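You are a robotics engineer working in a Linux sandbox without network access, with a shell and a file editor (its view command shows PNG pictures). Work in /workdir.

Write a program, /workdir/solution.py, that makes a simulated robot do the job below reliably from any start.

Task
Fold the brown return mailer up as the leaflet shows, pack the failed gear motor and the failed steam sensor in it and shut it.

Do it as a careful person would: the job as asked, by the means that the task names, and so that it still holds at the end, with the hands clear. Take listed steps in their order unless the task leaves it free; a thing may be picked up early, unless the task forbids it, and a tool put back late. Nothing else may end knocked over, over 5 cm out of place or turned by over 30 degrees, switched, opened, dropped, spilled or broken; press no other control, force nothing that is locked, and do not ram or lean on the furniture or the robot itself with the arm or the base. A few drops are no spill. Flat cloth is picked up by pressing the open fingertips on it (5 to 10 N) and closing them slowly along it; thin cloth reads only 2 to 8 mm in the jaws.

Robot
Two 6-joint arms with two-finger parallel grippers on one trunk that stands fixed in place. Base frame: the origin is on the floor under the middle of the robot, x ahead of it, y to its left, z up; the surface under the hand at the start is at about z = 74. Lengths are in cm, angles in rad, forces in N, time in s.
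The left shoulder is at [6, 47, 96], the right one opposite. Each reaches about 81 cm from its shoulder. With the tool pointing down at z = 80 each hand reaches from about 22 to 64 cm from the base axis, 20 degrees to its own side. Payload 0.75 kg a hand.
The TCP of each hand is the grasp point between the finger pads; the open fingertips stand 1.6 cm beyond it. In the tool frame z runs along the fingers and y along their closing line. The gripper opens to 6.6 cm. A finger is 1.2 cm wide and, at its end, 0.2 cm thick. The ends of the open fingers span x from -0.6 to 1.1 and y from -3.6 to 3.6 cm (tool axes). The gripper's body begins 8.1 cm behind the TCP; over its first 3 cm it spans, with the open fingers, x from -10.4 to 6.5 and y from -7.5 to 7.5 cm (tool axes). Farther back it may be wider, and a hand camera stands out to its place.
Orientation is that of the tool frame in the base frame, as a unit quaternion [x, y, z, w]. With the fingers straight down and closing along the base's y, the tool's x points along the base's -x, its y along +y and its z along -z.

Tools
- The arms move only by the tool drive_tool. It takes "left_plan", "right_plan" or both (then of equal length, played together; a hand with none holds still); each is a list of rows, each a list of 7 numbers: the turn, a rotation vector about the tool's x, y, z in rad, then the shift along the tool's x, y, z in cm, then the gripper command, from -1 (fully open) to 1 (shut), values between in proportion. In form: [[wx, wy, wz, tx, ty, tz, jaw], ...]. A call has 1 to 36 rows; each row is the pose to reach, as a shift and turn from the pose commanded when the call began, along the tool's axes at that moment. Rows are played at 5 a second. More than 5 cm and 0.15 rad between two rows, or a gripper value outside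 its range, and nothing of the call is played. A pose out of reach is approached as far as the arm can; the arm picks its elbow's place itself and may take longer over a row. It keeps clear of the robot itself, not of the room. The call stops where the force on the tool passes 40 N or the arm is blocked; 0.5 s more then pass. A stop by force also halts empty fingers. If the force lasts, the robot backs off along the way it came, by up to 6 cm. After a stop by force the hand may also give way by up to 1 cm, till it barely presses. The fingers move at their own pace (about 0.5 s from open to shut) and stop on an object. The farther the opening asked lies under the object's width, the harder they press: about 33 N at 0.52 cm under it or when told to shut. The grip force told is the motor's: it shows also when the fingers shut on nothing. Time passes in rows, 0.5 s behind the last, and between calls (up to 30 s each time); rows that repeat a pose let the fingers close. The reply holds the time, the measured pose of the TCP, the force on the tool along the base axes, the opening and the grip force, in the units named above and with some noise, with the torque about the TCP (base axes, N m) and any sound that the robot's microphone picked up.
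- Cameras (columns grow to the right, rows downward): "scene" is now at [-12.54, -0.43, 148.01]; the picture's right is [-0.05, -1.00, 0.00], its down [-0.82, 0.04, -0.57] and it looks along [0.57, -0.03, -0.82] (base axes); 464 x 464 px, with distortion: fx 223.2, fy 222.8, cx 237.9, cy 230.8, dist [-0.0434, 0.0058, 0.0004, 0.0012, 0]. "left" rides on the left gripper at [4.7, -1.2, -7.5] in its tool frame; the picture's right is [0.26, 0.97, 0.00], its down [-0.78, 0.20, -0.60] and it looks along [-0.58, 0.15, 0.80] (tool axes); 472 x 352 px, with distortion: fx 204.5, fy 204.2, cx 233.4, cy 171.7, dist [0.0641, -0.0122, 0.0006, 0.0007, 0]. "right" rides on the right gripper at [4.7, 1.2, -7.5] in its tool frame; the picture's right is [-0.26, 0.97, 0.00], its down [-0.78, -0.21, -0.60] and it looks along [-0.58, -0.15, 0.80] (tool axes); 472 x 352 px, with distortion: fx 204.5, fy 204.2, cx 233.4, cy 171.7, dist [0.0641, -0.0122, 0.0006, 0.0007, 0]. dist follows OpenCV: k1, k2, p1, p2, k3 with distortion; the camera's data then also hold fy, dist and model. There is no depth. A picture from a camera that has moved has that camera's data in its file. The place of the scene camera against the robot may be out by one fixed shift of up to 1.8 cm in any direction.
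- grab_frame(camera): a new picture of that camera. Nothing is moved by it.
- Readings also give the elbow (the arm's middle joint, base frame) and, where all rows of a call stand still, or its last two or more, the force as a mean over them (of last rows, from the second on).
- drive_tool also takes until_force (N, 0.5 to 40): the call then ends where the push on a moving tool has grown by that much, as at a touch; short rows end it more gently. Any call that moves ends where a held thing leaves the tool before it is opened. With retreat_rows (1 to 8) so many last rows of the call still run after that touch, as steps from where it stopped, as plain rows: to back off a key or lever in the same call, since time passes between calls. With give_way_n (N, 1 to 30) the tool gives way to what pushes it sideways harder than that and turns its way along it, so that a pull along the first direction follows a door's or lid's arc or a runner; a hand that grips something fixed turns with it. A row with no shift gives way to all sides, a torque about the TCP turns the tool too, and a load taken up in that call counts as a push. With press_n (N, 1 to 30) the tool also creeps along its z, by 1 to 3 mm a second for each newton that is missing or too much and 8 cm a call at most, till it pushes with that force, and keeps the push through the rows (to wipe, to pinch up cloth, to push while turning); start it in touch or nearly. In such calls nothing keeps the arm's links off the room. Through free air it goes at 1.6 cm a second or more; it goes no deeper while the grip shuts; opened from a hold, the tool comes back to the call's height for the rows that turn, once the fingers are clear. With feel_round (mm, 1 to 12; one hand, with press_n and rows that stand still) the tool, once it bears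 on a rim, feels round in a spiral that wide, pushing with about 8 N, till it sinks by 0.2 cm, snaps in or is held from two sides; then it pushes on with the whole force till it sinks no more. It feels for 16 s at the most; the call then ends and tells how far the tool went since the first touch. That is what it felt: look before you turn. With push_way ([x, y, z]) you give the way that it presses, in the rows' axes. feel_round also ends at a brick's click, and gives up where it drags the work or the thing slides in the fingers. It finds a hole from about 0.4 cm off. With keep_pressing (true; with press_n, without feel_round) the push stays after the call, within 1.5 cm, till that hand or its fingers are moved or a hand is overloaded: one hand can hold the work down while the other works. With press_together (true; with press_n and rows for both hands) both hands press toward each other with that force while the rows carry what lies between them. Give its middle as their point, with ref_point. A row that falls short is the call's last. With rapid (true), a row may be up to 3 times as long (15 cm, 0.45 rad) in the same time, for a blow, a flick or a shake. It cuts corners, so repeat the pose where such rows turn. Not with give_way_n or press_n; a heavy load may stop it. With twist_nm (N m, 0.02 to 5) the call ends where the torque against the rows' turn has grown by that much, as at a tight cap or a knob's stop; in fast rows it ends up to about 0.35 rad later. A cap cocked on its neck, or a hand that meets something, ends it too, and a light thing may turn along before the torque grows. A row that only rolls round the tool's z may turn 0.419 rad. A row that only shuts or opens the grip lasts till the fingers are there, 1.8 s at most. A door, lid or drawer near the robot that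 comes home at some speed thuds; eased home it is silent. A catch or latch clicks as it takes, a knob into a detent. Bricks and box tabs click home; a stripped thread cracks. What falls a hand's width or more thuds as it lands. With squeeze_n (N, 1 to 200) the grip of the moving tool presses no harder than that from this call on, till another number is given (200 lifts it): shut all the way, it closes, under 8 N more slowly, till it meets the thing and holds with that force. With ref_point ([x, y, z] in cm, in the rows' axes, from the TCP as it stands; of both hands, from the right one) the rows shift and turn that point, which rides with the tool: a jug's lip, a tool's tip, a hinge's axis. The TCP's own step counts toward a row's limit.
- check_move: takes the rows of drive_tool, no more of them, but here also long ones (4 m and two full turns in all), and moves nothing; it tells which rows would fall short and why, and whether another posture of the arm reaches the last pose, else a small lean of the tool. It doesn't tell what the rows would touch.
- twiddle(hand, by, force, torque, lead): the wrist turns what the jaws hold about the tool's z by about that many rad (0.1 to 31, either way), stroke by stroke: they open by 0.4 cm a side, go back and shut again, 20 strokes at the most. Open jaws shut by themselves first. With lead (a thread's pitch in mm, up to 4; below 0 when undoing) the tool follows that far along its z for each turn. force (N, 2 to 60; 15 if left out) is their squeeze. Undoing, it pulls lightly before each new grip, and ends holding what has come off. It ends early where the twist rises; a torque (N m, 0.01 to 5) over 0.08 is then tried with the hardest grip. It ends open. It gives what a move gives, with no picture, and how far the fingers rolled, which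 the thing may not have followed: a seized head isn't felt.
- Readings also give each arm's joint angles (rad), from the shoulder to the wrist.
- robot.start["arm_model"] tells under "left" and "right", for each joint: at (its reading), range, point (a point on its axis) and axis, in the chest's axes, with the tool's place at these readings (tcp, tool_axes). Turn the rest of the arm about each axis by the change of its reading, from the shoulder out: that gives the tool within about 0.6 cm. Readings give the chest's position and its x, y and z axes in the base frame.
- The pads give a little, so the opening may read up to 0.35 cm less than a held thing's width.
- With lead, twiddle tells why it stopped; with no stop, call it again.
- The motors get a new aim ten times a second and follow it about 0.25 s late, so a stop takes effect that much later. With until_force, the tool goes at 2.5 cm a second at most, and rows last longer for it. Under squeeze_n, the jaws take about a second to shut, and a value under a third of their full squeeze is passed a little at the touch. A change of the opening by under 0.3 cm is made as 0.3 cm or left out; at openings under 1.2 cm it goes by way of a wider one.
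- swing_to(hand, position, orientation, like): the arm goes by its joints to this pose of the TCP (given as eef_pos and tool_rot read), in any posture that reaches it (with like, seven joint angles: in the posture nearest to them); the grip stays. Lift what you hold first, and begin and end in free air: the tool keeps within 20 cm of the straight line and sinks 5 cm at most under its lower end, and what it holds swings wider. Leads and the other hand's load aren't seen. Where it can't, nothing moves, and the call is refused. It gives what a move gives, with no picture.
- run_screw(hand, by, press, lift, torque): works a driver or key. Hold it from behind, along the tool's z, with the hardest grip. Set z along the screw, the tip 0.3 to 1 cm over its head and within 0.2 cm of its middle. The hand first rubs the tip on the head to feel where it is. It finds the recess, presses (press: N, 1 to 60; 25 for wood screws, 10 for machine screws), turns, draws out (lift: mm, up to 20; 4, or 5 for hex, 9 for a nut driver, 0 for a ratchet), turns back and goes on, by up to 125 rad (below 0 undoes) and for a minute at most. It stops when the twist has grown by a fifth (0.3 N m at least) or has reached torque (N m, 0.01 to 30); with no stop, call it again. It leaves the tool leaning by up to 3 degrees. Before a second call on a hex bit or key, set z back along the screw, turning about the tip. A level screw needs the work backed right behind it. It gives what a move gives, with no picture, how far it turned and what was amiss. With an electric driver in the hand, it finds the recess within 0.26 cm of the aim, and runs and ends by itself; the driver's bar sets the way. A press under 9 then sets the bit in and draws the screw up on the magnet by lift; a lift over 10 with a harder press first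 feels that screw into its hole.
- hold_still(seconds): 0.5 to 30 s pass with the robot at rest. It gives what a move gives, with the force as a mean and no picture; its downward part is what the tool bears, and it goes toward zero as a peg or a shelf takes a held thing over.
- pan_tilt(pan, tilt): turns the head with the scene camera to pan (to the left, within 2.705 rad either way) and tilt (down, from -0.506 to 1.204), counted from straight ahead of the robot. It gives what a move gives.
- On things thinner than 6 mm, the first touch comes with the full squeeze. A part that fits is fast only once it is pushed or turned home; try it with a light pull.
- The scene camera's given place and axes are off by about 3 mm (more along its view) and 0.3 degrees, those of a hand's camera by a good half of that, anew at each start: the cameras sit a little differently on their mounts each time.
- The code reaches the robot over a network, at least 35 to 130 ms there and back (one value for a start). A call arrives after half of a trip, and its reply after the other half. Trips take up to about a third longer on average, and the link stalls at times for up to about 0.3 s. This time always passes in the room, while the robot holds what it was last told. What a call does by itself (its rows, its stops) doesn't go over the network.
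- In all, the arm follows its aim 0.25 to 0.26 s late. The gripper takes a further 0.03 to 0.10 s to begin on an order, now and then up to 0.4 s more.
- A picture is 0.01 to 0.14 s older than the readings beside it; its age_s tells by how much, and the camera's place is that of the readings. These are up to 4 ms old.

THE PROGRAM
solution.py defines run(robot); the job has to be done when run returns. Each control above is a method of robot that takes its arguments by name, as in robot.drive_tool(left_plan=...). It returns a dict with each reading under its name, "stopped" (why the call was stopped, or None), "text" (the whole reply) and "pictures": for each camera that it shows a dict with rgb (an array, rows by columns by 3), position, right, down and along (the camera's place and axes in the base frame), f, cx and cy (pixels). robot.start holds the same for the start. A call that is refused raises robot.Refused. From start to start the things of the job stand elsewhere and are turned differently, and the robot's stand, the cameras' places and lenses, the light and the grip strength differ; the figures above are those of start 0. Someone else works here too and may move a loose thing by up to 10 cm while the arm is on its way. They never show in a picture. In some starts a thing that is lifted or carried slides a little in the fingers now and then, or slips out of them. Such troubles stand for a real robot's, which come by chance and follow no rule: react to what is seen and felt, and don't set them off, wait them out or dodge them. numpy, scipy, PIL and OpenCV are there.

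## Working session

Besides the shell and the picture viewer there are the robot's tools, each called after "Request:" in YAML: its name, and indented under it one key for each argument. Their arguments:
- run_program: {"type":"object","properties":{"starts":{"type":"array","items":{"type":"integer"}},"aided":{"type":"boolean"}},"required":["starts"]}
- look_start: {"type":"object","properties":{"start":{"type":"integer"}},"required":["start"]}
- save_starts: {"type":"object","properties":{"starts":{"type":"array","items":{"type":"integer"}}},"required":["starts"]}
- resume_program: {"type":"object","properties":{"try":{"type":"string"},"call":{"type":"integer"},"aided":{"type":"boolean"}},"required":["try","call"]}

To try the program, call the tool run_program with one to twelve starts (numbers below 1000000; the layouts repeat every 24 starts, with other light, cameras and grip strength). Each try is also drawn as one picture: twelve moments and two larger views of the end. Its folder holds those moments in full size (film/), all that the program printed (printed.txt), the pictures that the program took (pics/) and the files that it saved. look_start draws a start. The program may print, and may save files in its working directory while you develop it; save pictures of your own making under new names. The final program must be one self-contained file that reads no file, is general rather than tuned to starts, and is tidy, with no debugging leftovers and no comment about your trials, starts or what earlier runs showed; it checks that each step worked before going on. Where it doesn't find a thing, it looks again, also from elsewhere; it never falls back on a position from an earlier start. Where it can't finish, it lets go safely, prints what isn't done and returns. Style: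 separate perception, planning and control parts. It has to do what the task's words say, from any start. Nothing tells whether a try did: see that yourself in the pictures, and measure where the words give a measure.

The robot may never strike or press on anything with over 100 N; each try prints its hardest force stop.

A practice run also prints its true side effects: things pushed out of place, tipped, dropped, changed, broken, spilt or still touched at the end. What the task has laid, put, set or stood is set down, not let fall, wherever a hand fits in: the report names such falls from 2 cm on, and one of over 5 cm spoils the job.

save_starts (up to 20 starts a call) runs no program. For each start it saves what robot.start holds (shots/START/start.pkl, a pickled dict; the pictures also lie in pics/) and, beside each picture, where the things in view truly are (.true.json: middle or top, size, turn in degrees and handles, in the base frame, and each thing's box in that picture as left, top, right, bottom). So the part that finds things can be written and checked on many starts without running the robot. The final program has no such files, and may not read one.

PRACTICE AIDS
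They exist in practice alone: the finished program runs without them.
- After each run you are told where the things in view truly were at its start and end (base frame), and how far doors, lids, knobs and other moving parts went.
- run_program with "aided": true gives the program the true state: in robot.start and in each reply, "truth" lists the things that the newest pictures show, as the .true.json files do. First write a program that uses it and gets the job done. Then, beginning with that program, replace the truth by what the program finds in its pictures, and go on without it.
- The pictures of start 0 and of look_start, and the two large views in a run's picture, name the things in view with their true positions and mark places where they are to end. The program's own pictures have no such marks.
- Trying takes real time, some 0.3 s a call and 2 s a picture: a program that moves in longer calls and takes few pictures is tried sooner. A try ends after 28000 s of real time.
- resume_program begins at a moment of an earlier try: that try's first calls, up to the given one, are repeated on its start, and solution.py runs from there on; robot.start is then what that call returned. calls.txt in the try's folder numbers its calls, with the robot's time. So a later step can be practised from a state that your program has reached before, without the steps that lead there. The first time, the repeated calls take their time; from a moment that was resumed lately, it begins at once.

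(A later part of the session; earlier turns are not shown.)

View /workdir/runs/091_start55/film.png

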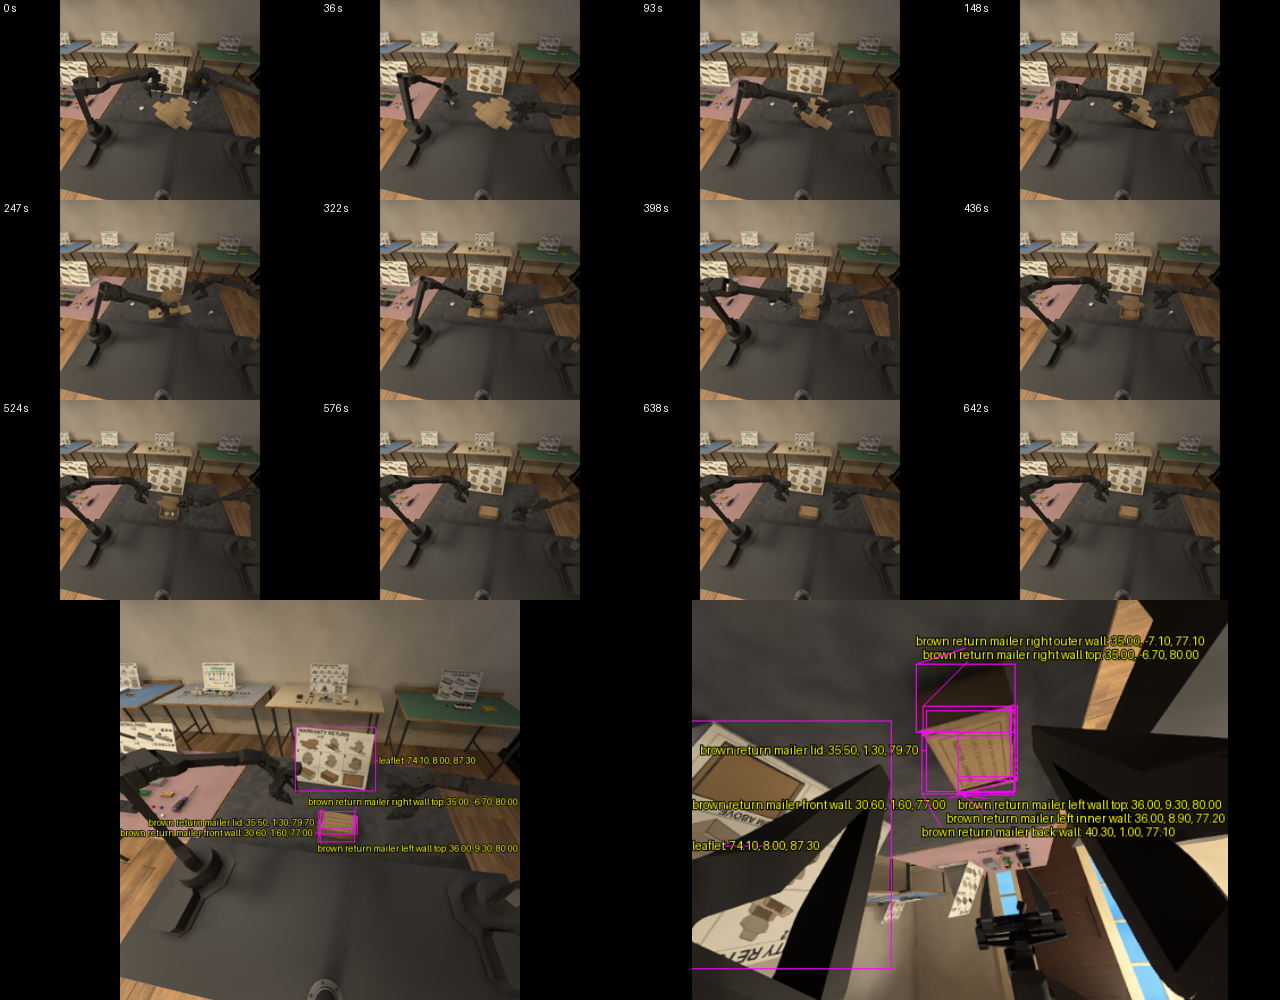

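```bash
cd /workdir && sed -n 1,620p solution.py
```

```text
"""Folds the return mailer up, packs the failed gear motor and steam sensor in it, and shuts it.

The parts of this file: geometry, models of the mailer and the robot, perception, planning, control, and the job.
Lengths are in cm and forces in N; angles are in degrees unless they are joint angles or rotation vectors.
"""
from dataclasses import dataclass, field, replace
from functools import partial

import cv2
import numpy as np
from scipy.spatial.transform import Rotation

LEFT, RIGHT = "left", "right"
SIDE = {LEFT: -1, RIGHT: 1}
OTHER = {LEFT: RIGHT, RIGHT: LEFT}
FULL_OPENING = 6.6
TIP_AHEAD = 1.6
ATTEMPTS = 4
TABLE = 74.0
TABLE_FRONT = 25.0
UP = np.array([0.0, 0.0, 1.0])
DOWN = -UP


class Trouble(Exception):
    """An attempt at a step has failed."""


def require(condition, trouble):
    if not condition:
        raise Trouble(trouble)


# ---------------------------------------------------------------------------------------------------------------------
# Geometry
# ---------------------------------------------------------------------------------------------------------------------

def vec(*values):
    return np.array(values, float)


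def unit(v):
    return np.asarray(v, float) / np.linalg.norm(v, axis=-1, keepdims=True)


def sind(degrees):
    return np.sin(np.radians(degrees))


def cosd(degrees):
    return np.cos(np.radians(degrees))


def wrapped(degrees, period=360):
    return (degrees + period / 2) % period - period / 2


def cross_matrix(v):
    return np.array([[0, -v[2], v[1]], [v[2], 0, -v[0]], [-v[1], v[0], 0]])


def from_rotvec(v):
    angle = np.linalg.norm(v)
    if angle < 1e-12:
        return np.eye(3)
    k = cross_matrix(v / angle)
    return np.eye(3) + np.sin(angle) * k + (1 - np.cos(angle)) * k @ k


def rotvec(matrix):
    return Rotation.from_matrix(matrix).as_rotvec()


def turn(axis, degrees):
    return from_rotvec(unit(axis) * np.radians(degrees))


def corners(*spans):
    return np.array([(x, y, z) for x in spans[0] for y in spans[1] for z in spans[2]], float)


@dataclass
class Goal:
    """A pose of the TCP in the base frame, the opening of the jaws, and the force that the tool exerts there."""
    p: np.ndarray
    R: np.ndarray
    opening: float
    force: np.ndarray = field(default_factory=lambda: np.zeros(3))

    def shifted(self, by):
        return replace(self, p=self.p + by)

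    def backed(self, by):
        return self.shifted(-by * self.R[:, 2])

    def opened(self, opening):
        return replace(self, opening=opening)

    def pushing(self, force):
        return replace(self, force=force)

    @property
    def tip(self):
        return self.p + TIP_AHEAD * self.R[:, 2]


def between(a, b, share):
    return Goal(a.p + (b.p - a.p) * share, a.R @ from_rotvec(rotvec(a.R.T @ b.R) * share),
                a.opening + (b.opening - a.opening) * share, a.force + (b.force - a.force) * share)


# ---------------------------------------------------------------------------------------------------------------------
# Models. The mailer's frame has its origin under the middle of the floor panel, X to the right and Y towards the lid.
# ---------------------------------------------------------------------------------------------------------------------

CARD = 0.3
MID = CARD / 2


def both_sides(half):
    return [(-x, y) for x, y in half[::-1]] + half


def build_panels():
    """Each panel of the flat blank: its parent, a point on its crease, the crease's direction, its outline."""
    panels = {
        "floor": (None, None, None, both_sides([(8.33, -4.9), (8.33, 4.9)])),
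        "front": ("floor", (0, -4.9), (-1, 0), both_sides([(8, -4.9), (8, -10.7)])),
        "back": ("floor", (0, 4.9), (1, 0), both_sides([(8, 4.9), (8, 10.68)])),
        "lid": ("back", (0, 10.68), (1, 0), both_sides([(7.2, 10.68), (7.2, 20.18)])),
        "flap": ("lid", (0, 20.18), (1, 0), both_sides([(6.7, 20.18), (6.65, 23.4), (6.2, 24.5), (5, 25.3)])),
    }
    ear = [(8, 5.4), (12.4, 5.4), (12.4, 8.9), (10, 10.3), (8, 10.5)]
    wing = [(7.2, 11), (8.3, 11.25), (9.2, 11.75), (10.1, 12.5), (11.1, 13.65), (12, 15), (12, 17.8), (7.2, 19.5)]
    for hand, side in SIDE.items():
        for name, parent, outline in [
                ("front ear", "front", [(x, -y) for x, y in ear]),
                ("back ear", "back", ear),
                ("wing", "lid", wing),
                ("outer", "floor", [(8.33, -5), (14.14, -5), (14.14, 5), (8.33, 5)]),
                ("top", hand + " outer", [(14.14, -4.65), (14.81, -4.65), (14.81, 4.65), (14.14, 4.65)]),
                ("inner", hand + " top", [(14.81, -4.6), (20.35, -4.35), (20.35, 4.35), (14.81, 4.6)])]:
            outline = [(side * x, y) for x, y in outline]
            panels[f"{hand} {name}"] = (parent, (outline[0][0], 0), (0, -side), outline)
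    return panels


PANELS = build_panels()
CREASES = list(PANELS)[1:]


@dataclass
class Mailer:
    """The pose of the floor panel, and how far each crease is folded."""
    origin: np.ndarray
    axes: np.ndarray
    angles: dict = field(default_factory=lambda: dict.fromkeys(CREASES, 0.0))

    @property
    def heading(self):
        """By how much the lid's direction is turned to the left from straight ahead."""
        return wrapped(np.degrees(np.arctan2(self.axes[1, 0], self.axes[0, 0])) + 90)

    def placed(self, x, y, heading):
        return replace(self, origin=vec(x, y, TABLE), axes=turn(UP, heading - 90))

    def moved(self, shift, degrees=0.0):
        return replace(self, origin=self.origin + shift, axes=turn(UP, degrees) @ self.axes)

    def levelled(self):
        return self.placed(*self.origin[:2], self.heading)

    def folded(self, changes):
        return replace(self, angles={**self.angles, **changes})

    def frames(self):
        """The motion (turn, shift) that takes each panel from the flat blank to its place in the base frame."""
        frames = {"floor": (self.axes, self.origin)}
        for name in CREASES:
            parent, point, direction, _ = PANELS[name]
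            R0, t0 = frames[parent]
            R = R0 @ from_rotvec(vec(*direction, 0) * np.radians(self.angles[name]))
            frames[name] = (R, t0 + (R0 - R) @ vec(*point, MID))
        return frames


@dataclass(frozen=True)
class Part:
    """A thing to pack, and the X of its place in the box."""
    name: str
    length: float
    width: float
    height: float
    blue: bool
    place: float

    @property
    def oblong(self):
        return self.length > self.width


PARTS = [Part("gear motor", 4.9, 4.9, 1.9, False, -2.0), Part("steam sensor", 5.4, 2.8, 1.8, True, 3.1)]

FINGER = np.vstack([corners((-0.6, 1.1), (0, 0.25), [1.6]), corners((-2.7, 3.2), (0, 2.8), (-4.7, -7.5))])
HAND_BODY = [corners((-2.3, 2.5), (-7.7, 7.7), (-10.2, -7.5)), corners((4, 6.5), (-2, 2), (-9.3, -7)),
             corners((-10.8, 2), (-2.2, 2.2), (-14, -9.8)), corners((-2.8, 2.8), (-2.8, 2.8), (-23, -10))]


def finger_hulls(pose):
    return [pose.p + ((FINGER + (0, pose.opening / 2, 0)) * (1, side, 1)) @ pose.R.T for side in (-1, 1)]


def body_hulls(pose):
    return [pose.p + block @ pose.R.T for block in HAND_BODY]


class Kinematics:
    """The six moving joints of one arm."""
    JOINTS = [0, 1, 3, 4, 5, 6]

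    def __init__(self, model, chest):
        self.home = np.array(model["at"])[self.JOINTS]
        self.range = np.array(model["range"])[self.JOINTS]
        self.points = np.array(model["point"])[self.JOINTS] + chest
        self.axes = np.array([unit(model["axis"][j]) for j in self.JOINTS])
        self.tcp = np.array(model["tcp"]) + chest
        self.tool = Rotation.from_matrix(np.array(model["tool_axes"]).T).as_matrix()

    def joints(self, q):
        """A point on each joint's axis, the axes, and the pose of the TCP."""
        R, t, points, axes = np.eye(3), np.zeros(3), [], []
        for point, axis, angle in zip(self.points, self.axes, q - self.home):
            points.append(R @ point + t)
            axes.append(R @ axis)
            R = R @ from_rotvec(axis * angle)
            t = points[-1] - R @ point
        return np.array(points), np.array(axes), R @ self.tcp + t, R @ self.tool

    def chain(self, q):
        """The pose of the TCP and its Jacobian."""
        points, axes, p, R = self.joints(q)
        return p, R, np.vstack([np.cross(axes, p - points).T, axes.T])

    def link_hulls(self, q):
        points, block = self.joints(q)[0], corners(*[(-4, 4)] * 3)
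        return [np.vstack([points[a] + block, points[b] + block]) for a, b in ((1, 2), (2, 3), (3, 4))]

    def solve(self, p, R, q):
        """Joint angles near q for a pose, and by how much they miss it."""
        weight = vec(1, 1, 1, 20, 20, 20)
        for _ in range(60):
            p0, R0, J = self.chain(q)
            miss = weight * np.r_[p - p0, rotvec(R @ R0.T)]
            if np.linalg.norm(miss) < 0.01:
                break
            J = weight[:, None] * J
            step = np.linalg.solve(J.T @ J + 0.5 * np.eye(6), J.T @ miss)
            q = np.clip(q + step * min(1, 0.3 / np.abs(step).max()), *self.range.T)
        return q, np.linalg.norm(miss)

    def posture(self, goal, flipped):
        """Joint angles for a pose, with the elbow up and the wrist bent the usual way or flipped."""
        heading = np.arctan2(*(goal.p - self.points[0])[1::-1]) * self.axes[0, 2]
        for twist in (0, -1.5, 1.5):
            for roll in (0, -2, 2):
                q, miss = self.solve(goal.p, goal.R, vec(heading, 0.5, 1.5, twist, -1 if flipped else 1, roll))
                if miss < 0.1 and (q[4] < 0) == flipped:
                    return q
        raise Trouble(f"no posture of the arm reaches {goal.p.round(1)}")

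    def displacement(self, q, change):
        """The rigid motion (turn, shift) of the tool when the joints change."""
        (p0, R0), (p1, R1) = self.joints(q)[2:], self.joints(q + change)[2:]
        D = R1 @ R0.T
        return D, p1 - D @ p0


# ---------------------------------------------------------------------------------------------------------------------
# Perception
# ---------------------------------------------------------------------------------------------------------------------

GAMMA = 1.6
CARD_WARMTH = 0.365
CAMERA_ERRORS = {
    "scene": vec(1, 1, 1, 0.005, 0.005, 0.005),
    LEFT: vec(*[0.03] * 6, *[0.15] * 3, *[0.003] * 3),
    RIGHT: vec(*[0.03] * 6, *[0.15] * 3, *[0.003] * 3),
}


class Outline:
    """Points round every panel of the flat blank, with the edge's direction and the creases that carry each point."""

    def __init__(self):
        points, tangents, self.slices = [], [], {}
        for name, panel in PANELS.items():
            first, outline = len(points), np.c_[panel[3], np.zeros(len(panel[3]))]
            for a, b in zip(outline, np.roll(outline, -1, axis=0)):
                count = int(np.linalg.norm(b - a) / 0.5) + 1
                points += list(np.linspace(a, b, count, endpoint=False))
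                tangents += [unit(b - a) * (k > 0) for k in range(count)]
            self.slices[name] = slice(first, len(points))
        self.points, self.tangents = np.array(points), np.array(tangents)
        x, y = self.points[:, 0], self.points[:, 1]
        notch, tabs = (abs(x) < 1.3) & (y < -10.5), (abs(x) > 20) & (abs(y) < 1.2)
        self.straight = self.tangents.any(axis=1) & ~notch & ~tabs
        self.carried = np.zeros((len(points), len(CREASES)), bool)
        for name, part in self.slices.items():
            while name != "floor":
                self.carried[part, CREASES.index(name)] = True
                name = PANELS[name][0]

    def place(self, frames):
        """The points on the card's two faces, and the tangents, in the base frame."""
        faces, tangents = np.zeros((2, *self.points.shape)), np.zeros_like(self.points)
        for name, part in self.slices.items():
            R, t = frames[name]
            faces[0, part] = self.points[part] @ R.T + t
            faces[1, part] = faces[0, part] + CARD * R[:, 2]
            tangents[part] = self.tangents[part] @ R.T
        return faces, tangents


OUTLINE = Outline()


def sample(image, pixels):
    """Values of an image at a 2-D array of pixel positions; 0 outside the image."""
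    return cv2.remap(image, pixels.astype(np.float32), None, cv2.INTER_LINEAR)


def colour_cast(warmth):
    """The warmth of the grey table: the value for which most pixels show either the table or the card."""
    counts = np.convolve(np.histogram(warmth, 72, (-0.08, -0.08 + 2 * CARD_WARMTH))[0], np.ones(5), "same")
    return np.float32(-0.08 + (np.argmax(counts[:36] + counts[36:]) + 0.5) * CARD_WARMTH / 36)


class View:
    """A picture with the true pose of its camera, and which pixels show card, the background or the robot."""

    def __init__(self, camera, picture, arms, errors):
        self.camera = camera
        self.focal, self.centre = vec(picture["f"], picture["fy"]), vec(picture["cx"], picture["cy"])
        self.distortion = vec(*picture["dist"])
        self.given = (vec(*picture["position"]), np.column_stack([picture[k] for k in ("right", "down", "along")]))
        self.carrier = (arms[camera].kin, arms[camera].q) if camera in arms else None
        self.place(errors[camera])

        self.shape, hulls = picture["rgb"].shape[:2], []
        for name, arm in arms.items():
            pose = arm.pose().opened(arm.width)
            hulls += finger_hulls(pose) + ([] if name == camera else body_hulls(pose) + arm.kin.link_hulls(arm.q))
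        margin = np.ones((5, 5) if camera == "scene" else (11, 11))
        self.clear = 1 - cv2.dilate(self.fill([self.project(hull) for hull in hulls]), margin)

        rgb = cv2.GaussianBlur((np.float32(picture["rgb"]) + 2) ** GAMMA, (0, 0), 0.7)
        yellow, blue = rgb[..., :2].mean(axis=2), rgb[..., 2]
        self.light, warmth = yellow ** (1 / GAMMA), np.log(yellow / blue) / GAMMA
        cast = colour_cast(warmth[(self.clear > 0) & (self.light > 35)])
        self.warmth, self.brown = warmth - cast, yellow - np.exp(cast * GAMMA) * blue
        self.card = self.clear * np.clip((self.warmth - CARD_WARMTH / 2) / 0.08, -1, 1)

    def place(self, error, wobble=np.zeros(6)):
        """Sets the pose from the camera's fixed errors and this picture's own; notes how it depends on the first."""
        position, axes = self.given
        R, self.by_error = np.eye(3), np.eye(6)
        if self.carrier:
            kin, q = self.carrier
            D, t = kin.displacement(q, error[:6])
            position, axes = D @ position + t, D @ axes
            p, R, J = kin.chain(q + error[:6])
            J[:3] -= cross_matrix(position - p) @ J[3:]
            self.by_error = np.hstack([J, np.kron(np.eye(2), R)])
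        self.position = position + R @ error[-6:-3] + wobble[:3]
        self.axes = from_rotvec(R @ error[-3:] + wobble[3:]) @ axes

    def project(self, points):
        """Pixel positions; points behind the camera land far outside the picture."""
        local = (points - self.position) @ self.axes
        flat = local[..., :2] / np.maximum(local[..., 2:], 0.3)
        k1, k2, p1, p2, _ = self.distortion
        x, y = np.moveaxis(np.clip(flat, -1.5, 1.5), -1, 0)
        r = np.minimum(x * x + y * y, 2.5)
        skew = np.stack([2 * p1 * x * y + p2 * (r + 2 * x * x), p1 * (r + 2 * y * y) + 2 * p2 * x * y], axis=-1)
        return self.centre + self.focal * (flat * (1 + k1 * r + k2 * r * r)[..., None] + skew)

    def on_plane(self, pixels, height):
        """The points at this height that the pixels show."""
        matrix = np.array([[self.focal[0], 0, self.centre[0]], [0, self.focal[1], self.centre[1]], [0, 0, 1]])
        flat = cv2.undistortPoints(np.float64(pixels).reshape(-1, 1, 2), matrix, self.distortion).reshape(-1, 2)
        rays = np.c_[flat, np.ones(len(flat))] @ self.axes.T
        return self.position + rays * (height - self.position[2]) / rays[:, 2:]

    def fill(self, groups, zoom=1):
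        """A mask of the convex hulls of groups of pixel positions."""
        mask = np.zeros(np.multiply(self.shape, zoom), np.uint8)
        for pixels in groups:
            fixed = np.round(np.clip(pixels.reshape(-1, 2), -9000, 9000) * zoom * 16).astype(np.int32)
            cv2.fillConvexPoly(mask, cv2.convexHull(fixed), 1, shift=4)
        return mask.astype(np.float32)

    def silhouette(self, faces, zoom=1):
        pixels = self.project(faces)
        return self.fill([pixels[:, part] for part in OUTLINE.slices.values()], zoom)

    def rim(self, faces, tangents):
        """The outline points that lie in plain sight on the silhouette: their indices, places, pixels and normals.

        Points seen against the wooden floor in front of the table are left out, since it has the card's colour.
        """
        pixels = self.project(faces)
        along = self.project(faces[0] + 0.05 * tangents) - pixels[0]
        normals = unit(along[:, ::-1] * (1, -1) + 1e-9)
        for part in OUTLINE.slices.values():
            outward = pixels[0, part] - pixels[0, part].mean(axis=0)
            normals[part] *= np.sign((normals[part] * outward).sum(axis=1, keepdims=True))
        outer = ((pixels * normals).sum(axis=2).argmax(axis=0), np.arange(len(normals)))
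        points, pixels = faces[outer], pixels[outer]
        probes = pixels[:, None] + normals[:, None] * vec(-2, 1.2, 2.2, 3.2)[:, None]
        covered = sample(self.silhouette(faces, zoom=2), 2 * probes) > 0.5
        good = OUTLINE.straight & covered[:, 0] & ~covered[:, 1:].any(axis=1)
        good &= (sample(self.clear, probes) > 0.99).all(axis=1) & ((points - self.position) @ self.axes[:, 2] > 4)
        good &= np.linalg.norm(along, axis=1) > 0.02
        behind = self.on_plane(probes[:, -1], TABLE)
        good &= (behind[:, 0] > TABLE_FRONT) | ((behind - self.position) @ self.axes[:, 2] < 0)
        return np.flatnonzero(good), points[good], pixels[good], normals[good]

    def edge_offsets(self, pixels, normals, radius):
        """How far out along each normal the card ends, and whether such an end was found."""
        steps = np.arange(-radius - 3, radius + 3.01, 0.5)
        probes = pixels[:, None] + normals[:, None] * steps[:, None]
        sums = np.cumsum(sample(self.card, probes), axis=1)
        contrast = (sums[:, 5:-7] - sums[:, :-12] - sums[:, 11:-1] + sums[:, 6:-6]) / 5
        best = (contrast - 0.5 * abs(steps[6:-6]) / radius).argmax(axis=1)
        rows, window = np.arange(len(best))[:, None], best[:, None] + 6 + np.arange(-4, 5)
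        brown = sample(self.brown, probes)
        drop = np.maximum(brown[rows, window - 1] - brown[rows, window + 1], 1e-3) ** 3
        return (drop * steps[window]).sum(axis=1) / drop.sum(axis=1), contrast[rows[:, 0], best] > 1.2

    def sensitivity(self, points, normals):
        """Pixels along each normal for each cm that the point moves along the base axes."""
        local = (points - self.position) @ self.axes
        across = normals * self.focal / local[:, 2:]
        return np.c_[across, -(across * local[:, :2]).sum(axis=1) / local[:, 2]] @ self.axes.T


def doubt(shift=1.0, heading=5.0, lift=0.03, tilt=0.2, creases=None):
    """Standard deviations for a fit: the floor's shift and turn, then the creases' angles."""
    angles = {**dict.fromkeys(CREASES, 1.0), **(creases or {})}
    return np.r_[shift, shift, lift, np.radians([tilt, tilt, heading, *angles.values()])]


FLAT = doubt(10, 20, 0.01, 0.01, dict.fromkeys(CREASES, 0.01))


def adjusted(mailer, change):
    angles = {name: mailer.angles[name] + np.degrees(by) for name, by in zip(CREASES, change[6:])}
    return Mailer(mailer.origin + change[:3], from_rotvec(change[3:6]) @ mailer.axes, angles)


def fit(views, expected, spread, errors, reaches=(1.5, 1.0, 0.7, 0.5, 0.4), calibrate=False):
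    """Fits the mailer's silhouette to the views, searching so many cm round it in turn; to calibrate, the errors too.

    Returns the mailer, and the share of its silhouette that agrees with the pictures.
    """
    blocks = {"mailer": spread}
    for view in views:
        blocks[view] = np.repeat((0.03, 0.0003) if view.camera == "scene" else (0.08, 0.003), 3)
    if calibrate:
        blocks.update(CAMERA_ERRORS)
    ends = np.cumsum([len(block) for block in blocks.values()])
    slots = {key: slice(end - len(block), end) for (key, block), end in zip(blocks.items(), ends)}
    stiffness, x = np.concatenate(list(blocks.values())) ** -2.0, np.zeros(ends[-1])

    for reach in reaches:
        mailer = adjusted(expected, x[slots["mailer"]])
        frames = mailer.frames()
        faces, tangents = OUTLINE.place(frames)
        hinges = np.array([frames[name][0] @ vec(*PANELS[name][2], 0) for name in CREASES])
        pivots = np.array([frames[name][0] @ vec(*PANELS[name][1], MID) + frames[name][1] for name in CREASES])
        rows, misses, noises, count = [np.zeros((0, len(x)))], [[]], [[]], 1
        for view in views:
            view.place(x[slots[view.camera]] if calibrate else errors[view.camera], x[slots[view]])
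            index, points, pixels, normals = view.rim(faces, tangents)
            if not len(index):
                continue
            g = view.sensitivity(points, normals)
            scale = np.linalg.norm(g, axis=1)
            offsets, found = view.edge_offsets(pixels, normals, int(np.clip(reach * np.median(scale), 2, 40)))
            row = np.zeros((len(index), len(x)))
            by_crease = np.cross(points, g) @ hinges.T - g @ np.cross(hinges, pivots).T
            row[:, slots["mailer"]] = np.c_[g, np.cross(points - mailer.origin, g), by_crease * OUTLINE.carried[index]]
            row[:, slots[view]] = -np.c_[g, np.cross(points - view.position, g)]
            if calibrate:
                row[:, slots[view.camera]] = row[:, slots[view]] @ view.by_error
            rows.append((row / scale[:, None])[found])
            misses.append((offsets / scale)[found])
            noises.append(np.hypot(0.25 / scale, 0.06)[found])
            count += len(index)
        J, miss, noise = np.vstack(rows), np.concatenate(misses), np.concatenate(noises)
        step = np.zeros(len(x))
        for width in vec(1, 0.7, 0.5, 0.4) * reach:
            weight = 0.2 / noise ** 2 / (1 + ((miss - J @ step) / np.hypot(width, noise)) ** 2) ** 2
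            information = J.T @ (J * weight[:, None]) + np.diag(stiffness)
            step = np.linalg.solve(information, J.T @ (weight * miss) - stiffness * x)
        x += step

    if calibrate:
        errors.update({camera: x[slots[camera]] for camera in CAMERA_ERRORS})
    return adjusted(expected, x[slots["mailer"]]), np.count_nonzero(abs(miss - J @ step) < 3 * noise) / count


def search_place(view, mailer, reach, turns):
    """The place on the table, up to so many cm and these turns away, where the mailer best covers the card seen."""
    def best_shift(guess, radius):
        mask = view.silhouette(OUTLINE.place(guess.frames())[0])
        template = 2 * mask - cv2.dilate(mask, np.ones((7, 7)))
        x, y, w, h = cv2.boundingRect(np.uint8(template != 0))
        if min(w, h) < 10:
            return -1, guess
        area = np.pad(view.card, radius)[y:y + h + 2 * radius, x:x + w + 2 * radius]
        scores = cv2.matchTemplate(area, template[y:y + h, x:x + w], cv2.TM_CCORR) / abs(template).sum()
        _, score, _, at = cv2.minMaxLoc(scores)
        origin = view.on_plane(view.project(guess.origin) + at - radius, guess.origin[2])[0]
        return score, replace(guess, origin=origin)

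    radius = int(reach * view.focal[0] / np.linalg.norm(mailer.origin - view.position))
    rough = [best_shift(mailer.moved(0, by), radius)[1] for by in turns]
    return max((best_shift(guess, 6) for guess in rough), key=lambda found: found[0])[1]


def search_angles(views, mailer, options):
    """Of several sets of crease angles, the one with which the mailer best covers the card seen."""
    def cover(guess):
        faces = OUTLINE.place(guess.frames())[0]
        return sum((view.silhouette(faces) * view.card).sum() * ((view.position - guess.origin) ** 2).sum()
                   for view in views)

    return max((mailer.folded(angles) for angles in options), key=cover)


def find_part(view, part, near, reach):
    """The middle of a part that lies within reach of a point, and the heading of its length; None if it is not seen."""
    cell = 0.25 if view.camera == "scene" else 0.1
    steps = np.arange(-reach - 6, reach + 6, cell)
    grid = np.stack(np.meshgrid(near[0] + steps, near[1] + steps, [TABLE + part.height / 2], indexing="ij"), axis=-1)
    grid = grid[:, :, 0]
    clear, light, warmth = (sample(image, view.project(grid)) for image in (view.clear, view.light, view.warmth))
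    clear = clear > 0.99
    plain = clear & (abs(warmth) < 0.12)
    if np.count_nonzero(plain) < 100:
        return None
    pale = (light > 1.45 * np.percentile(light[plain], 40)) & (warmth < 0.12)
    blue = warmth < -0.3
    disc = cv2.getStructuringElement(cv2.MORPH_ELLIPSE, (int(0.7 / cell) | 1,) * 2)
    mask = cv2.morphologyEx(np.uint8((pale | blue) & clear), cv2.MORPH_CLOSE, disc)
    mask = cv2.morphologyEx(mask, cv2.MORPH_OPEN, disc)
    found = []
    for contour in cv2.findContours(mask, cv2.RETR_EXTERNAL, cv2.CHAIN_APPROX_NONE)[0]:
        blob = cv2.fillConvexPoly(np.zeros_like(mask), cv2.convexHull(contour), 1)
        inside = blob > 0
        points = grid[inside]
        spreads, ways = np.linalg.eigh(np.cov(points[:, :2].T))
        width, length = 3.7 * np.sqrt(spreads)
        middle = points.mean(axis=0)
        distance = np.linalg.norm(middle[:2] - near[:2])
        if (-0.7 < width - part.width < 2.0 and -0.9 < length - part.length < 2.2 and distance < reach
                and (blue[inside].mean() > 0.15) == part.blue and clear[cv2.dilate(blob, np.ones((3, 3))) > 0].all()):
            found.append((distance, middle, np.degrees(np.arctan2(ways[1, 1], ways[0, 1]))))
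    return min(found, key=lambda candidate: candidate[0])[1:] if found else None


def find_in_box(view, mailer, part):
    """The X at which a part lies in the box, told by its colour; None if it is not there."""
    cell = 0.2
    x, y = np.meshgrid(np.arange(-6.8, 6.9, cell), np.arange(-4, 4.1, cell))
    pixels = view.project(mailer.origin + np.dstack([x, y, np.full_like(x, CARD + part.height)]) @ mailer.axes.T)
    warmth = sample(view.warmth, pixels)
    shown = (sample(view.clear, pixels) > 0.99) & (warmth < -0.2 if part.blue else abs(warmth) < 0.15)
    return x[shown].mean() if np.count_nonzero(shown) * cell ** 2 > (1 if part.blue else 7) else None


class Eyes:
    """Takes pictures and keeps track of the mailer and the parts."""
    AGREEMENT = 0.6
    HEAD_POSES = [(0.3, 0.9), (-0.3, 0.9), (0.0, 1.0)]

    def __init__(self, hands):
        self.hands = hands
        self.errors = {camera: np.zeros(len(spread)) for camera, spread in CAMERA_ERRORS.items()}
        self.mailer = Mailer(vec(0, 0, 0), np.eye(3)).placed(42, 0, 0)
        self.usual = dict(self.mailer.angles)
        self.scene = None

    def view(self, camera):
        picture = self.hands.call("grab_frame", camera=camera)["pictures"][camera]
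        view = View(camera, picture, self.hands.arms, self.errors)
        if camera == "scene":
            self.scene = view
        return view

    def expect(self, angles):
        """Notes the angles at which creases are expected from now on."""
        self.usual.update(angles)
        self.mailer = self.mailer.folded(angles)

    def find_blank(self):
        """Finds the flat mailer with the head's camera; the head turns to look again where it is not seen."""
        for head in (None, *self.HEAD_POSES):
            if head:
                self.hands.call("pan_tilt", pan=head[0], tilt=head[1])
            view = self.view("scene")
            guess = search_place(view, self.mailer, 24, range(-180, 180, 6))
            blank, agreement = fit([view], guess, FLAT, dict(self.errors), calibrate=True)
            if agreement > self.AGREEMENT:
                self.mailer = blank.levelled().folded(self.usual)
                return
        raise Trouble("the flat mailer is not to be seen")

    def calibrate(self, views):
```

```bash
cd /workdir && sed -n 620,1150p solution.py
```

```text
    def calibrate(self, views):
        """Finds the arms' and cameras' fixed errors from many views of the flat blank."""
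        errors = dict(self.errors)
        blank, agreement = fit(views, self.mailer, FLAT, errors, calibrate=True,
                               reaches=(3, 3, 2.5, 2, 1.5, 1, 0.7, 0.5, 0.4, 0.3))
        require(agreement > self.AGREEMENT, "the views of the flat mailer do not agree")
        self.mailer, self.errors = blank.levelled().folded(self.usual), errors
        for name, arm in self.hands.arms.items():
            arm.offset = errors[name][:6]
            arm.rebase()

    def sight(self, hand):
        """The mailer as one hand's camera alone sees it: a frame in which that arm's remaining errors cancel."""
        expected = self.mailer.levelled().folded(self.usual)
        seen, agreement = fit([self.view(hand)], expected, doubt(0.7, 3, 0.7, 1, self.crease_doubts()), self.errors)
        require(agreement > self.AGREEMENT and np.linalg.norm(seen.origin - expected.origin) < 1.2,
                "the mailer is no longer where it was")
        return seen

    def crease_doubts(self):
        return {name: 2 if angle == 0 else 5 for name, angle in self.usual.items()}

    def look(self, cameras, unknown=(), aloft=False):
        """Measures the mailer. Unknown lists sets of crease angles to try where the usual ones may not hold."""
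        views = [self.view(camera) for camera in ("scene", *cameras)]
        creases = {**self.crease_doubts(), **{name: 25 for angles in unknown for name in angles}}
        spread = doubt(3, 10, *((0.8, 4) if aloft else (0.1, 1)), creases)
        base = (self.mailer if aloft else self.mailer.levelled()).folded(self.usual)
        best = (0, None)
        for reach, turns in ((0, ()), (4, range(-12, 13, 4)), (15, range(-48, 49, 4))):
            guess = search_place(views[0], base, reach, turns) if reach else base
            if unknown:
                guess = fit(views, guess, spread, self.errors, reaches=(1.5, 1.0))[0].folded(self.usual)
                guess = search_angles(views, guess, unknown)
            mailer, agreement = fit(views, guess, spread, self.errors)
            best = max(best, (agreement, mailer), key=lambda found: found[0])
            if agreement > 0.8:
                break
        require(best[0] > self.AGREEMENT, "the mailer does not look as it should")
        self.mailer = best[1]
        return self.mailer


# ---------------------------------------------------------------------------------------------------------------------
# Planning. Poses are given in the frame of a panel, with X mirrored for the left hand so that it points to that hand.
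# ---------------------------------------------------------------------------------------------------------------------

FORE, AFT, INWARD = (0, -1, 0), (0, 1, 0), (-1, 0, 0)


def table_frame(point, heading):
    return Mailer(vec(*point[:2], TABLE), turn(UP, heading - 90))


def attitude(aim, pitch, roll, bank):
    """Tool axes: aim from +X towards +Y, pitch below level, roll about the fingers, bank about the aim."""
    return turn(UP, aim) @ turn([1, 0, 0], bank) @ turn([0, 1, 0], 90 + pitch) @ turn(UP, roll)


class Stance:
    """Poses of one hand on a panel. Aim 0 points across to the other arm's side, aim 90 towards the lid."""

    def __init__(self, hand, mailer, panel="floor"):
        self.hand = hand
        self.axes, self.origin = mailer.frames()[panel]
        self.mirror = vec(SIDE[hand], 1, 1)

    def way(self, *v):
        return self.axes @ (self.mirror * v)

    def orientation(self, aim, pitch, roll=0, bank=0):
        if self.hand == RIGHT:
            aim, roll, bank = 180 - aim, -roll, -bank
        return self.axes @ attitude(aim, pitch, roll, bank)

    def tip_offset(self, R, opening, finger):
        """From the TCP to the fingertip that lies farthest along `finger` (None: between the tips)."""
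        sign = 0 if finger is None else np.sign(R[:, 1] @ self.way(*finger))
        return R @ vec(0, sign * opening / 2, TIP_AHEAD)

    def __call__(self, tip, pose, opening=0.0, finger=None):
        R = self.orientation(*pose)
        return Goal(self.origin + self.way(*tip) - self.tip_offset(R, opening, finger), R, opening)

    def local(self, point):
        return self.mirror * (self.axes.T @ (point - self.origin))

    def tip(self, arm, finger=None):
        pose = arm.pose()
        return self.local(pose.p + self.tip_offset(pose.R, arm.width, finger))


@dataclass(frozen=True)
class Pinch:
    """A grip on a panel by its faces: the fingertips' place on the flat blank, and the fingers' slope to its X."""
    hand: str
    panel: str
    x: float
    y: float
    slope: float
    layers: int = 1

    def goal(self, mailer, opening=0.0):
        pose = (0, self.slope, 0, -90 * np.sign(self.y))
        return Stance(self.hand, mailer, self.panel)((self.x, self.y, self.layers * MID), pose, opening)

    def as_taken(self, mailer, arm):
        x, y, _ = Stance(self.hand, mailer, self.panel).tip(arm)
        return replace(self, x=x, y=y)


def front_pinch(hand):
    return Pinch(hand, "front", 2.2, -8.8, 66)


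def lid_pinch(hand):
    return Pinch(hand, "lid", 5.6, 11.58, 30)


def first_pinch(hand):
    return Pinch(hand, "front", 2.8, -8.7, 78)


DEEP_PINCH = Pinch(LEFT, "lid", 4.4, 16, 14)
WING_PINCH = Pinch(RIGHT, "lid", 4.5, 16, 14, layers=2)
OVERFOLD = 144
EDGE_CLAMP_Y = -4.38
EDGE_CLAMP_OPENING = 5.85  # any narrower, and the inner fingertip could get caught in the crease
LID_TOP = 5.9

# Places (x, y, heading) on the table where the right arm has room for each kind of work.
FRONT_WALL_PLACE = (34.5, -3, -20)
BACK_WALL_PLACE = (35, 3, 26)
FRONT_EAR_PLACE = (39, 0, 16)
BOX_PLACE = (36, 0, 0)
ASIDE = (43, -39, -55)

# The front corner (x, z) of the robot's base, and the x beyond which other things stand on the table.
BASE_CORNER = vec(17, 83)
BACK_OF_TABLE = 60

SURVEY = [((15, 0, 16), (0, 85, 0)), ((15, 8, 14), (-15, 75, 0)), ((15, -4, 10), (5, 80, 20)),
          ((18, 0, 7), (0, 80, 70)), ((16, 2, 8), (-15, 60, 0)), ((20, 0, 10), (0, 55, -45)),
          ((14, 6, 9), (-25, 35, -30))]


def for_hand(hand, place):
    x, y, heading = place
    return x, y * SIDE[hand], heading * SIDE[hand]


def leeway(kin, goals):
    """How much room an arm has along these poses, of which 1 is ample."""
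    try:
        q = kin.posture(goals[0], flipped=False)
    except Trouble:
        return -np.inf
    margins = [1]
    for goal in goals:
        q, miss = kin.solve(goal.p, goal.R, q)
        hull = np.vstack(body_hulls(goal))
        to_limits, wrist_bend = np.degrees(abs(kin.range - q[:, None]).min()), np.degrees(q[4])
        to_base = np.linalg.norm(np.maximum(hull[:, ::2] - BASE_CORNER, 0), axis=1).min()
        to_back = BACK_OF_TABLE - (hull[:, 0] - 0.15 * (hull[:, 2] - TABLE)).max()
        margins += [to_limits / 18 - miss, wrist_bend / 20, to_base / 3, 0.7 + to_back / 10]
    return min(margins)


def above_table(goal, clearance):
    """The goal, raised if need be so that the hand keeps so far off the table."""
    lowest = np.vstack(finger_hulls(goal) + body_hulls(goal))[:, 2].min()
    return goal.shifted(max(0, TABLE + clearance - lowest) * UP)


def lookout(hand, mailer):
    """Where a free hand waits, clear of the mailer and with its camera on it."""
    return Stance(hand, mailer.levelled())((18, 0, 18), (0, 62), FULL_OPENING)


def nearer_hand(point):
    return LEFT if point[1] > 0 else RIGHT


def in_the_way(point):
    return abs(point[1]) < 36 or point[0] > 49


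def is_at(mailer, place, distance, degrees):
    return np.linalg.norm(mailer.origin[:2] - place[:2]) < distance and abs(mailer.heading - place[2]) < degrees


def search_poses(hand):
    """Poses from which a hand's camera sees its side of the table."""
    return [Stance(hand, table_frame((x, -y * SIDE[hand]), 0))((0, 0, 16), (0, 85), FULL_OPENING)
            for x, y in ((44, 42), (54, 40), (35, 42), (44, 54))]


def edge_clamp(stance, x, tilt, z=0.35, opening=FULL_OPENING):
    """One fingertip on the floor panel and the other at the front wall's edge, tilted so that the edge rises."""
    return stance((x, EDGE_CLAMP_Y, z), (0, 88, 0, -tilt), opening, AFT)


def plan_edge_clamp(kins, mailer):
    """The hand and the X at which to lift the front wall's edge."""
    def room(option):
        hand, x = option
        return leeway(kins[hand], [edge_clamp(Stance(hand, mailer), x, tilt) for tilt in (0, 15, 30)])

    return max([(hand, x) for x in (2.8, -2.8, 5.5, -5.5) for hand in SIDE], key=room)


def scoop(pinch, mailer, y, z):
    """The front finger at a point under the front wall, on its way to a pinch."""
    return Stance(pinch.hand, mailer)((pinch.x, y, z), (0, pinch.slope, 0, 4), FULL_OPENING, FORE)


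def scooping_path(pinch, mailer):
    """The front finger leans on the raised edge of the front wall and carries it up along its arc."""
    start, aft = mailer.angles["front"], Stance(pinch.hand, mailer).way(*AFT)
    return [scoop(pinch, mailer, -4.9 - 5.8 * cosd(angle), np.clip(5.8 * sind(angle) - 1.1, 0.2, 3.9))
            .pushing(np.interp(angle, (35, 75), (7, 2.5)) * aft) for angle in (start, *arc(start, 75))]


def thumb(hand, mailer, aim, x=3.0, z=0.3):
    """The shut fingers on the floor panel."""
    return Stance(hand, mailer)((x, 2.4, z), (aim, 55))


def plan_scoop(kins, mailer):
    """The hand that scoops the front wall up, and the aim of the one that holds the floor panel down."""
    def room(option):
        hand, aim = option
        return min(leeway(kins[hand], [scoop(first_pinch(hand), mailer, *tip) for tip in ((-11.2, 0.3), (-9, 4))]),
                   leeway(kins[OTHER[hand]], [thumb(OTHER[hand], mailer, aim, *tip) for tip in ((8, 9), (3, 0.3))]))

    return max([(hand, aim) for aim in (-10, -25, -40) for hand in SIDE], key=room)


def propped(mailer, lift):
    """The mailer with its front crease lifted and the far end of the blank on the table."""
    level = mailer.levelled()
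    tilt, crease = turn(level.axes[:, 0], -np.degrees(lift / 30.2)), level.axes @ vec(0, -4.9, 0)
    return replace(level, origin=level.origin + crease - tilt @ crease + lift * UP, axes=tilt @ level.axes)


def ear_bend(wall):
    """How far the back ear is bent while it leads its wall, so that the hand stays off the table and within reach."""
    return np.interp(wall, (0, 20, 45, 90, 143), (44, 40, 31, 4, -26))


def arc(start, end, step=4.0):
    return np.linspace(start, end, int(abs(end - start) / step) + 2)[1:]


@dataclass(frozen=True)
class Sweep:
    """Folds a side flap over onto its panel: one finger pushes it round, and then the jaws squeeze the two together."""
    panel: str
    crease: float
    y: float
    slope: float
    radius: float
    openings: tuple
    degrees_per_newton: float
    depth: float
    way_out: tuple

    def pushing_pose(self, stance, angle, gap, opening):
        tip = (self.crease + self.radius * cosd(angle) + gap * sind(angle), self.y,
               MID + self.radius * sind(angle) - gap * cosd(angle))
        return stance(tip, (0, self.slope, 0, -90 * np.sign(self.y)), opening, UP)

    def approach(self, stance):
        behind = self.pushing_pose(stance, 0, 2.0, self.openings[0])
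        return [behind.shifted(stance.way(5.5, 3.5 * np.sign(self.y), -0.4)), behind]

    def stroke(self, stance):
        return [self.pushing_pose(stance, angle, np.interp(angle, (0, 40), (0.9, 0.25)),
                                  np.interp(angle, (95, 125), self.openings))
                .pushing((0.5 + angle / self.degrees_per_newton) * stance.way(-sind(angle), 0, cosd(angle)))
                for angle in np.linspace(10, 125, 12)]

    def round_both(self, stance, opening):
        tip = (self.crease - self.depth, self.y, MID + opening / 2 - 0.18)
        return stance(tip, (0, self.slope, 0, -90 * np.sign(self.y)), opening)

    def squeeze(self, stance):
        return [self.round_both(stance, 2.2), self.round_both(stance, 1.3), self.round_both(stance, 0.8).opened(0)]

    def leave(self, stance):
        return [self.round_both(stance, opening).shifted(stance.way(out, up * np.sign(self.y), -0.3))
                for opening, out, up in self.way_out]


OVER_THE_EAR = ((2, 0, 0), (4.5, 0, 0), (5.3, 2.5, 3.2), (5.3, 8, 5))
EAR_SWEEPS = {"front": Sweep("front", 8, -8.3, 31, 3.0, (4.2, 3.3), 50, 2.25, OVER_THE_EAR),
              "back": Sweep("back", 8, 8.3, 31, 3.0, (4.2, 3.3), 50, 2.25, OVER_THE_EAR)}
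WING_SWEEP = Sweep("lid", 7.2, 16, 14, 3.4, (6.6, 4.5), 35, 2.7, ((3, 0, 0), (5.5, 1.5, 0), (6, 7, 2)))


def scraper(stance, x, z, pitch=40):
    """The shut fingers at a point of the side wall's cross-section."""
    return stance((x, -1, z), (0, pitch, -90))


def span(stance, upper, lower, bank=0):
    """The two fingertips at two points (X, Z) of the side wall's cross-section."""
    across, middle = vec(*lower) - upper, (vec(*lower) + upper) / 2
    pitch = np.degrees(np.arctan2(across[0], -across[1]))
    return stance((middle[0], -1.1, middle[1]), (0, pitch, -90, bank), np.linalg.norm(across))


def rolling_path(stance):
    """One finger keeps the outer wall upright while the other takes the inner wall over the top and down."""
    return [span(stance, *pose).pushing(stance.way(-2, 0, 0)) for pose in [
        ((6.3, 9), (10.3, 4.3)), ((4.4, 8), (8.5, 3.2)), ((4.1, 6), (8.5, 3.2), 7), ((4.3, 4.2), (8.5, 3), 15),
        ((5, 3.2), (8.5, 3), 19), ((6.2, 3), (8.5, 3), 19), ((6.9, 3), (8.5, 3), 19)]]


def on_doubled_wall(stance, pitch):
    return stance((8, -1.1, 3), (0, pitch, -90, 19))


@dataclass(frozen=True)
class Grasp:
    """A grip on a part by its width. With a pitch under 90 the hand leans away from the frame's Y."""
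    part: Part
    hand: str
    pitch: float

    def goal(self, frame, z, x=0.0, opening=0.0):
        return Stance(self.hand, frame)((x, 0, z), (90, self.pitch, 180), opening)

    def overview(self, frame):
        """The pose from which the hand's camera has the part in the middle of its picture."""
        goal = self.goal(frame, 0.5, opening=FULL_OPENING)
        return goal.backed(11).shifted(2.5 * goal.R[:, 0])

    def beside(self, box):
        return self.goal(box, 14, 22, FULL_OPENING)


def plan_grasp(kins, part, middle, heading, targets, pitches):
    """The grip, the frame in which to take a part that lies so, and the target frame, that leave the most room."""
    def room(option):
        grasp, frame, target = option
        start, end = grasp.goal(frame, 0.5), grasp.goal(target, 2)
        path = [grasp.overview(frame), *[between(start, end, share) for share in np.linspace(0, 1, 7)]]
        return leeway(kins[hand], path) - abs(wrapped(frame.heading - target.heading)) / 1000

    hand = nearer_hand(middle)
    headings = (heading, heading + 180) if part.oblong else vec(0, -30, -55, -80) * SIDE[hand]
    return max([(Grasp(part, hand, pitch), table_frame(middle, heading), target)
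                for pitch in pitches for heading in headings for target in targets], key=room)


def places_aside(hand):
    """Two frames for a part that is set down beside the work; it lies the same way in both."""
    *point, heading = for_hand(hand, ASIDE)
    return [table_frame(point, heading), table_frame(point, heading + 180)]


def place_in_box(part, packed):
    """Where (X, Z) the fingertips let go of a part: beside the one packed, or on top of it if that is in the middle."""
    for other, x in packed.items():
        return (-np.sign(x) * abs(part.place), 0.8) if abs(x) > 1.2 else (x, 0.8 + other.height)
    return part.place, 0.8


def flap_point(hand, mailer, lid, flap, along, gap):
    """A point so far along the tuck flap and off its outer face, in the floor's frame."""
    R, t = mailer.folded({"lid": lid, "flap": flap}).frames()["flap"]
    return Stance(hand, mailer).local(R @ vec(0, 20.18 + along, MID - gap) + t)


def flap_push(hand, mailer, angle, gap):
    """The front finger behind the tuck flap, which stands at this angle; the lid gives a little on the way."""
    lid, along = np.interp(angle, (0, 15, 70, 110), (0, 6, 6, 2)), np.interp(angle, (50, 120), (3.9, 3.2))
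    tip = flap_point(hand, mailer, lid, angle, along, gap)
    return Stance(hand, mailer)(tip, (0, 60, 0, -4), np.interp(angle, (90, 120), (6.6, 4.4)), FORE)


def flap_stroke(hand, mailer, angle):
    force = (1.5 + angle / 25) * mailer.axes @ vec(0, -cosd(angle), -sind(angle))
    return flap_push(hand, mailer, angle, np.interp(angle, (0, 40), (0.7, 0.2))).pushing(force)


def lid_brace(mailer, angle):
    """The force with which the other hand steadies the lid while the tuck flap passes this angle."""
    return mailer.axes @ vec(0, np.interp(angle, (0, 20, 60, 120), (0, 3, 4, -2)), -8)


def side_view(hand, mailer):
    """The pose from which a hand's camera looks along the top of the box."""
    return Stance(hand, mailer)((20, -1, 5.5), (0, 45), FULL_OPENING)


def on_lid(stance, z):
    """The shut fingers over the front edge of the shut lid."""
    return stance((0, -3.2, z), (0, 76))


def straddle(hand, mailer, lid, flap):
    """One fingertip on the tuck flap and the other on the back of the lid."""
    bank = min(32, lid - (180 - flap) / 2 + 12)
    stance, front = Stance(hand, mailer), flap_point(hand, mailer, lid, flap, 3.2, 0.15)
    R, t = mailer.folded({"lid": lid}).frames()["lid"]
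    normal, across = stance.axes.T @ R[:, 2], vec(0, cosd(bank), sind(bank))
    opening = (stance.local(t) - front) @ normal / (across @ normal)
    return stance(front + across * opening / 2, (0, np.interp(lid, (5, 45), (60, 74)), 0, bank), opening)


# ---------------------------------------------------------------------------------------------------------------------
# Control
# ---------------------------------------------------------------------------------------------------------------------

class Stopped(Trouble):
    """The robot has cut a move short."""


class OutOfReach(Trouble):
    """A path leaves the arm's reach; nothing has moved."""


class Arm:
    """One arm: its readings, its calibration, and what it was last told."""
    FRICTION_LAG = vec(1.5, 11, 7.5, 2, 4, 1) * 1e-3
    STIFFNESS = vec(60, 240, 210, 30, 100, 15) * 100
    NEWTONS_PER_CM = 12

    def __init__(self, name, start):
        self.name = name
        self.kin = Kinematics(start["arm_model"][name], np.round(start["chest position"], 1))
        self.offset = np.zeros(6)
        self.read(start)
        self.opening = self.width
        self.relax()

    def read(self, reply):
        self.q = np.array(reply[self.name + "_joint angles"])[Kinematics.JOINTS]
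        self.read_p = np.array(reply[self.name + "_eef_pos"])
        self.read_R = Rotation.from_quat(reply[self.name + "_tool_rot"]).as_matrix()
        self.width = reply[self.name + "_gripper_width"]

    def pose(self):
        """Where the tool truly is."""
        D, t = self.kin.displacement(self.q, self.offset)
        return Goal(D @ self.read_p + t, D @ self.read_R, self.opening)

    def rebase(self):
        """Takes the present pose as the goal; the force that the tool exerts stays."""
        self.goal, self.goal_q = self.pose().pushing(self.goal.force), self.q + self.offset
        D, t = self.kin.displacement(self.q, self.lead())
        self.command = Goal(D @ self.read_p + t, D @ self.read_R, self.opening)

    def relax(self):
        """Notes that the robot has made the present pose the commanded one."""
        self.goal, self.lag = self.pose(), np.zeros(6)
        self.rebase()

    def lead(self):
        """By how much the joints' aim has to lie beyond their goal, against friction and for the goal's force."""
        return self.lag + self.kin.chain(self.goal_q)[2][:3].T @ self.goal.force / self.STIFFNESS

    def command_for(self, goal):
        """The pose to command so that the tool truly comes to rest at the goal."""
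        q, miss = self.kin.solve(goal.p, goal.R, self.goal_q)
        if miss > 0.5:
            raise OutOfReach(f"the {self.name} hand cannot reach {goal.p.round(1)}")
        self.lag = np.clip(self.lag + 3 * (q - self.goal_q), -self.FRICTION_LAG, self.FRICTION_LAG)
        self.goal, self.goal_q = goal, q
        D, t = self.kin.displacement(q, self.lead() - self.offset)
        return Goal(D @ goal.p + t, D @ goal.R, goal.opening)


def as_row(start, pose):
    jaws = np.clip(1 - 2 * pose.opening / FULL_OPENING, -1, 1)
    return [float(value) for value in (*rotvec(start.R.T @ pose.R), *start.R.T @ (pose.p - start.p), jaws)]


def as_lists(paths):
    """Each hand's goal or goals as a list; the shorter lists rest at their last goal."""
    lists = {name: [path] if isinstance(path, Goal) else list(path) for name, path in paths.items()}
    count = max(map(len, lists.values()))
    return {name: path + path[-1:] * (count - len(path)) for name, path in lists.items()}


def subdivided(starts, paths, length, angle):
    """Paths that are played together, with poses put in so that no step exceeds so many cm or rad."""
    fine = {name: [starts[name]] for name in paths}
    for ends in zip(*paths.values()):
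        legs = {name: (fine[name][-1], end) for name, end in zip(paths, ends)}
        count = int(max(max(np.linalg.norm(b.p - a.p) / length, np.linalg.norm(rotvec(a.R.T @ b.R)) / angle,
                            np.linalg.norm(b.force - a.force) / 8) for a, b in legs.values())) + 1
        for name, (a, b) in legs.items():
            fine[name] += [between(a, b, k / count) for k in range(1, count + 1)]
    return {name: path[1:] for name, path in fine.items()}


class Hands:
    """Moves the two tools through true poses."""
    ROWS_PER_CALL = 36

    def __init__(self, robot):
        self.robot = robot
        self.arms = {name: Arm(name, robot.start) for name in SIDE}
        self.clicks = 0

    def __getitem__(self, name):
        return self.arms[name]

    def call(self, tool, **arguments):
        try:
            reply = getattr(self.robot, tool)(**arguments)
        except self.robot.Refused as refusal:
            for arm in self.arms.values():
                arm.rebase()
            raise Trouble(f"the robot refused {tool}: {refusal}") from refusal
        self.clicks += "click" in reply["text"]
        for arm in self.arms.values():
            if arm.name + "_eef_pos" in reply:
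                arm.read(reply)
            if reply.get("stopped") or any(key.startswith(arm.name + " hand out of reach") for key in reply):
                arm.relax()
        if reply.get("stopped"):
            raise Stopped(reply["stopped"])
        return reply

    def play(self, paths, step, **options):
        """Plays a list of goals for each hand, in rows of at most so many cm."""
        arms = {name: self[name] for name in paths}
```

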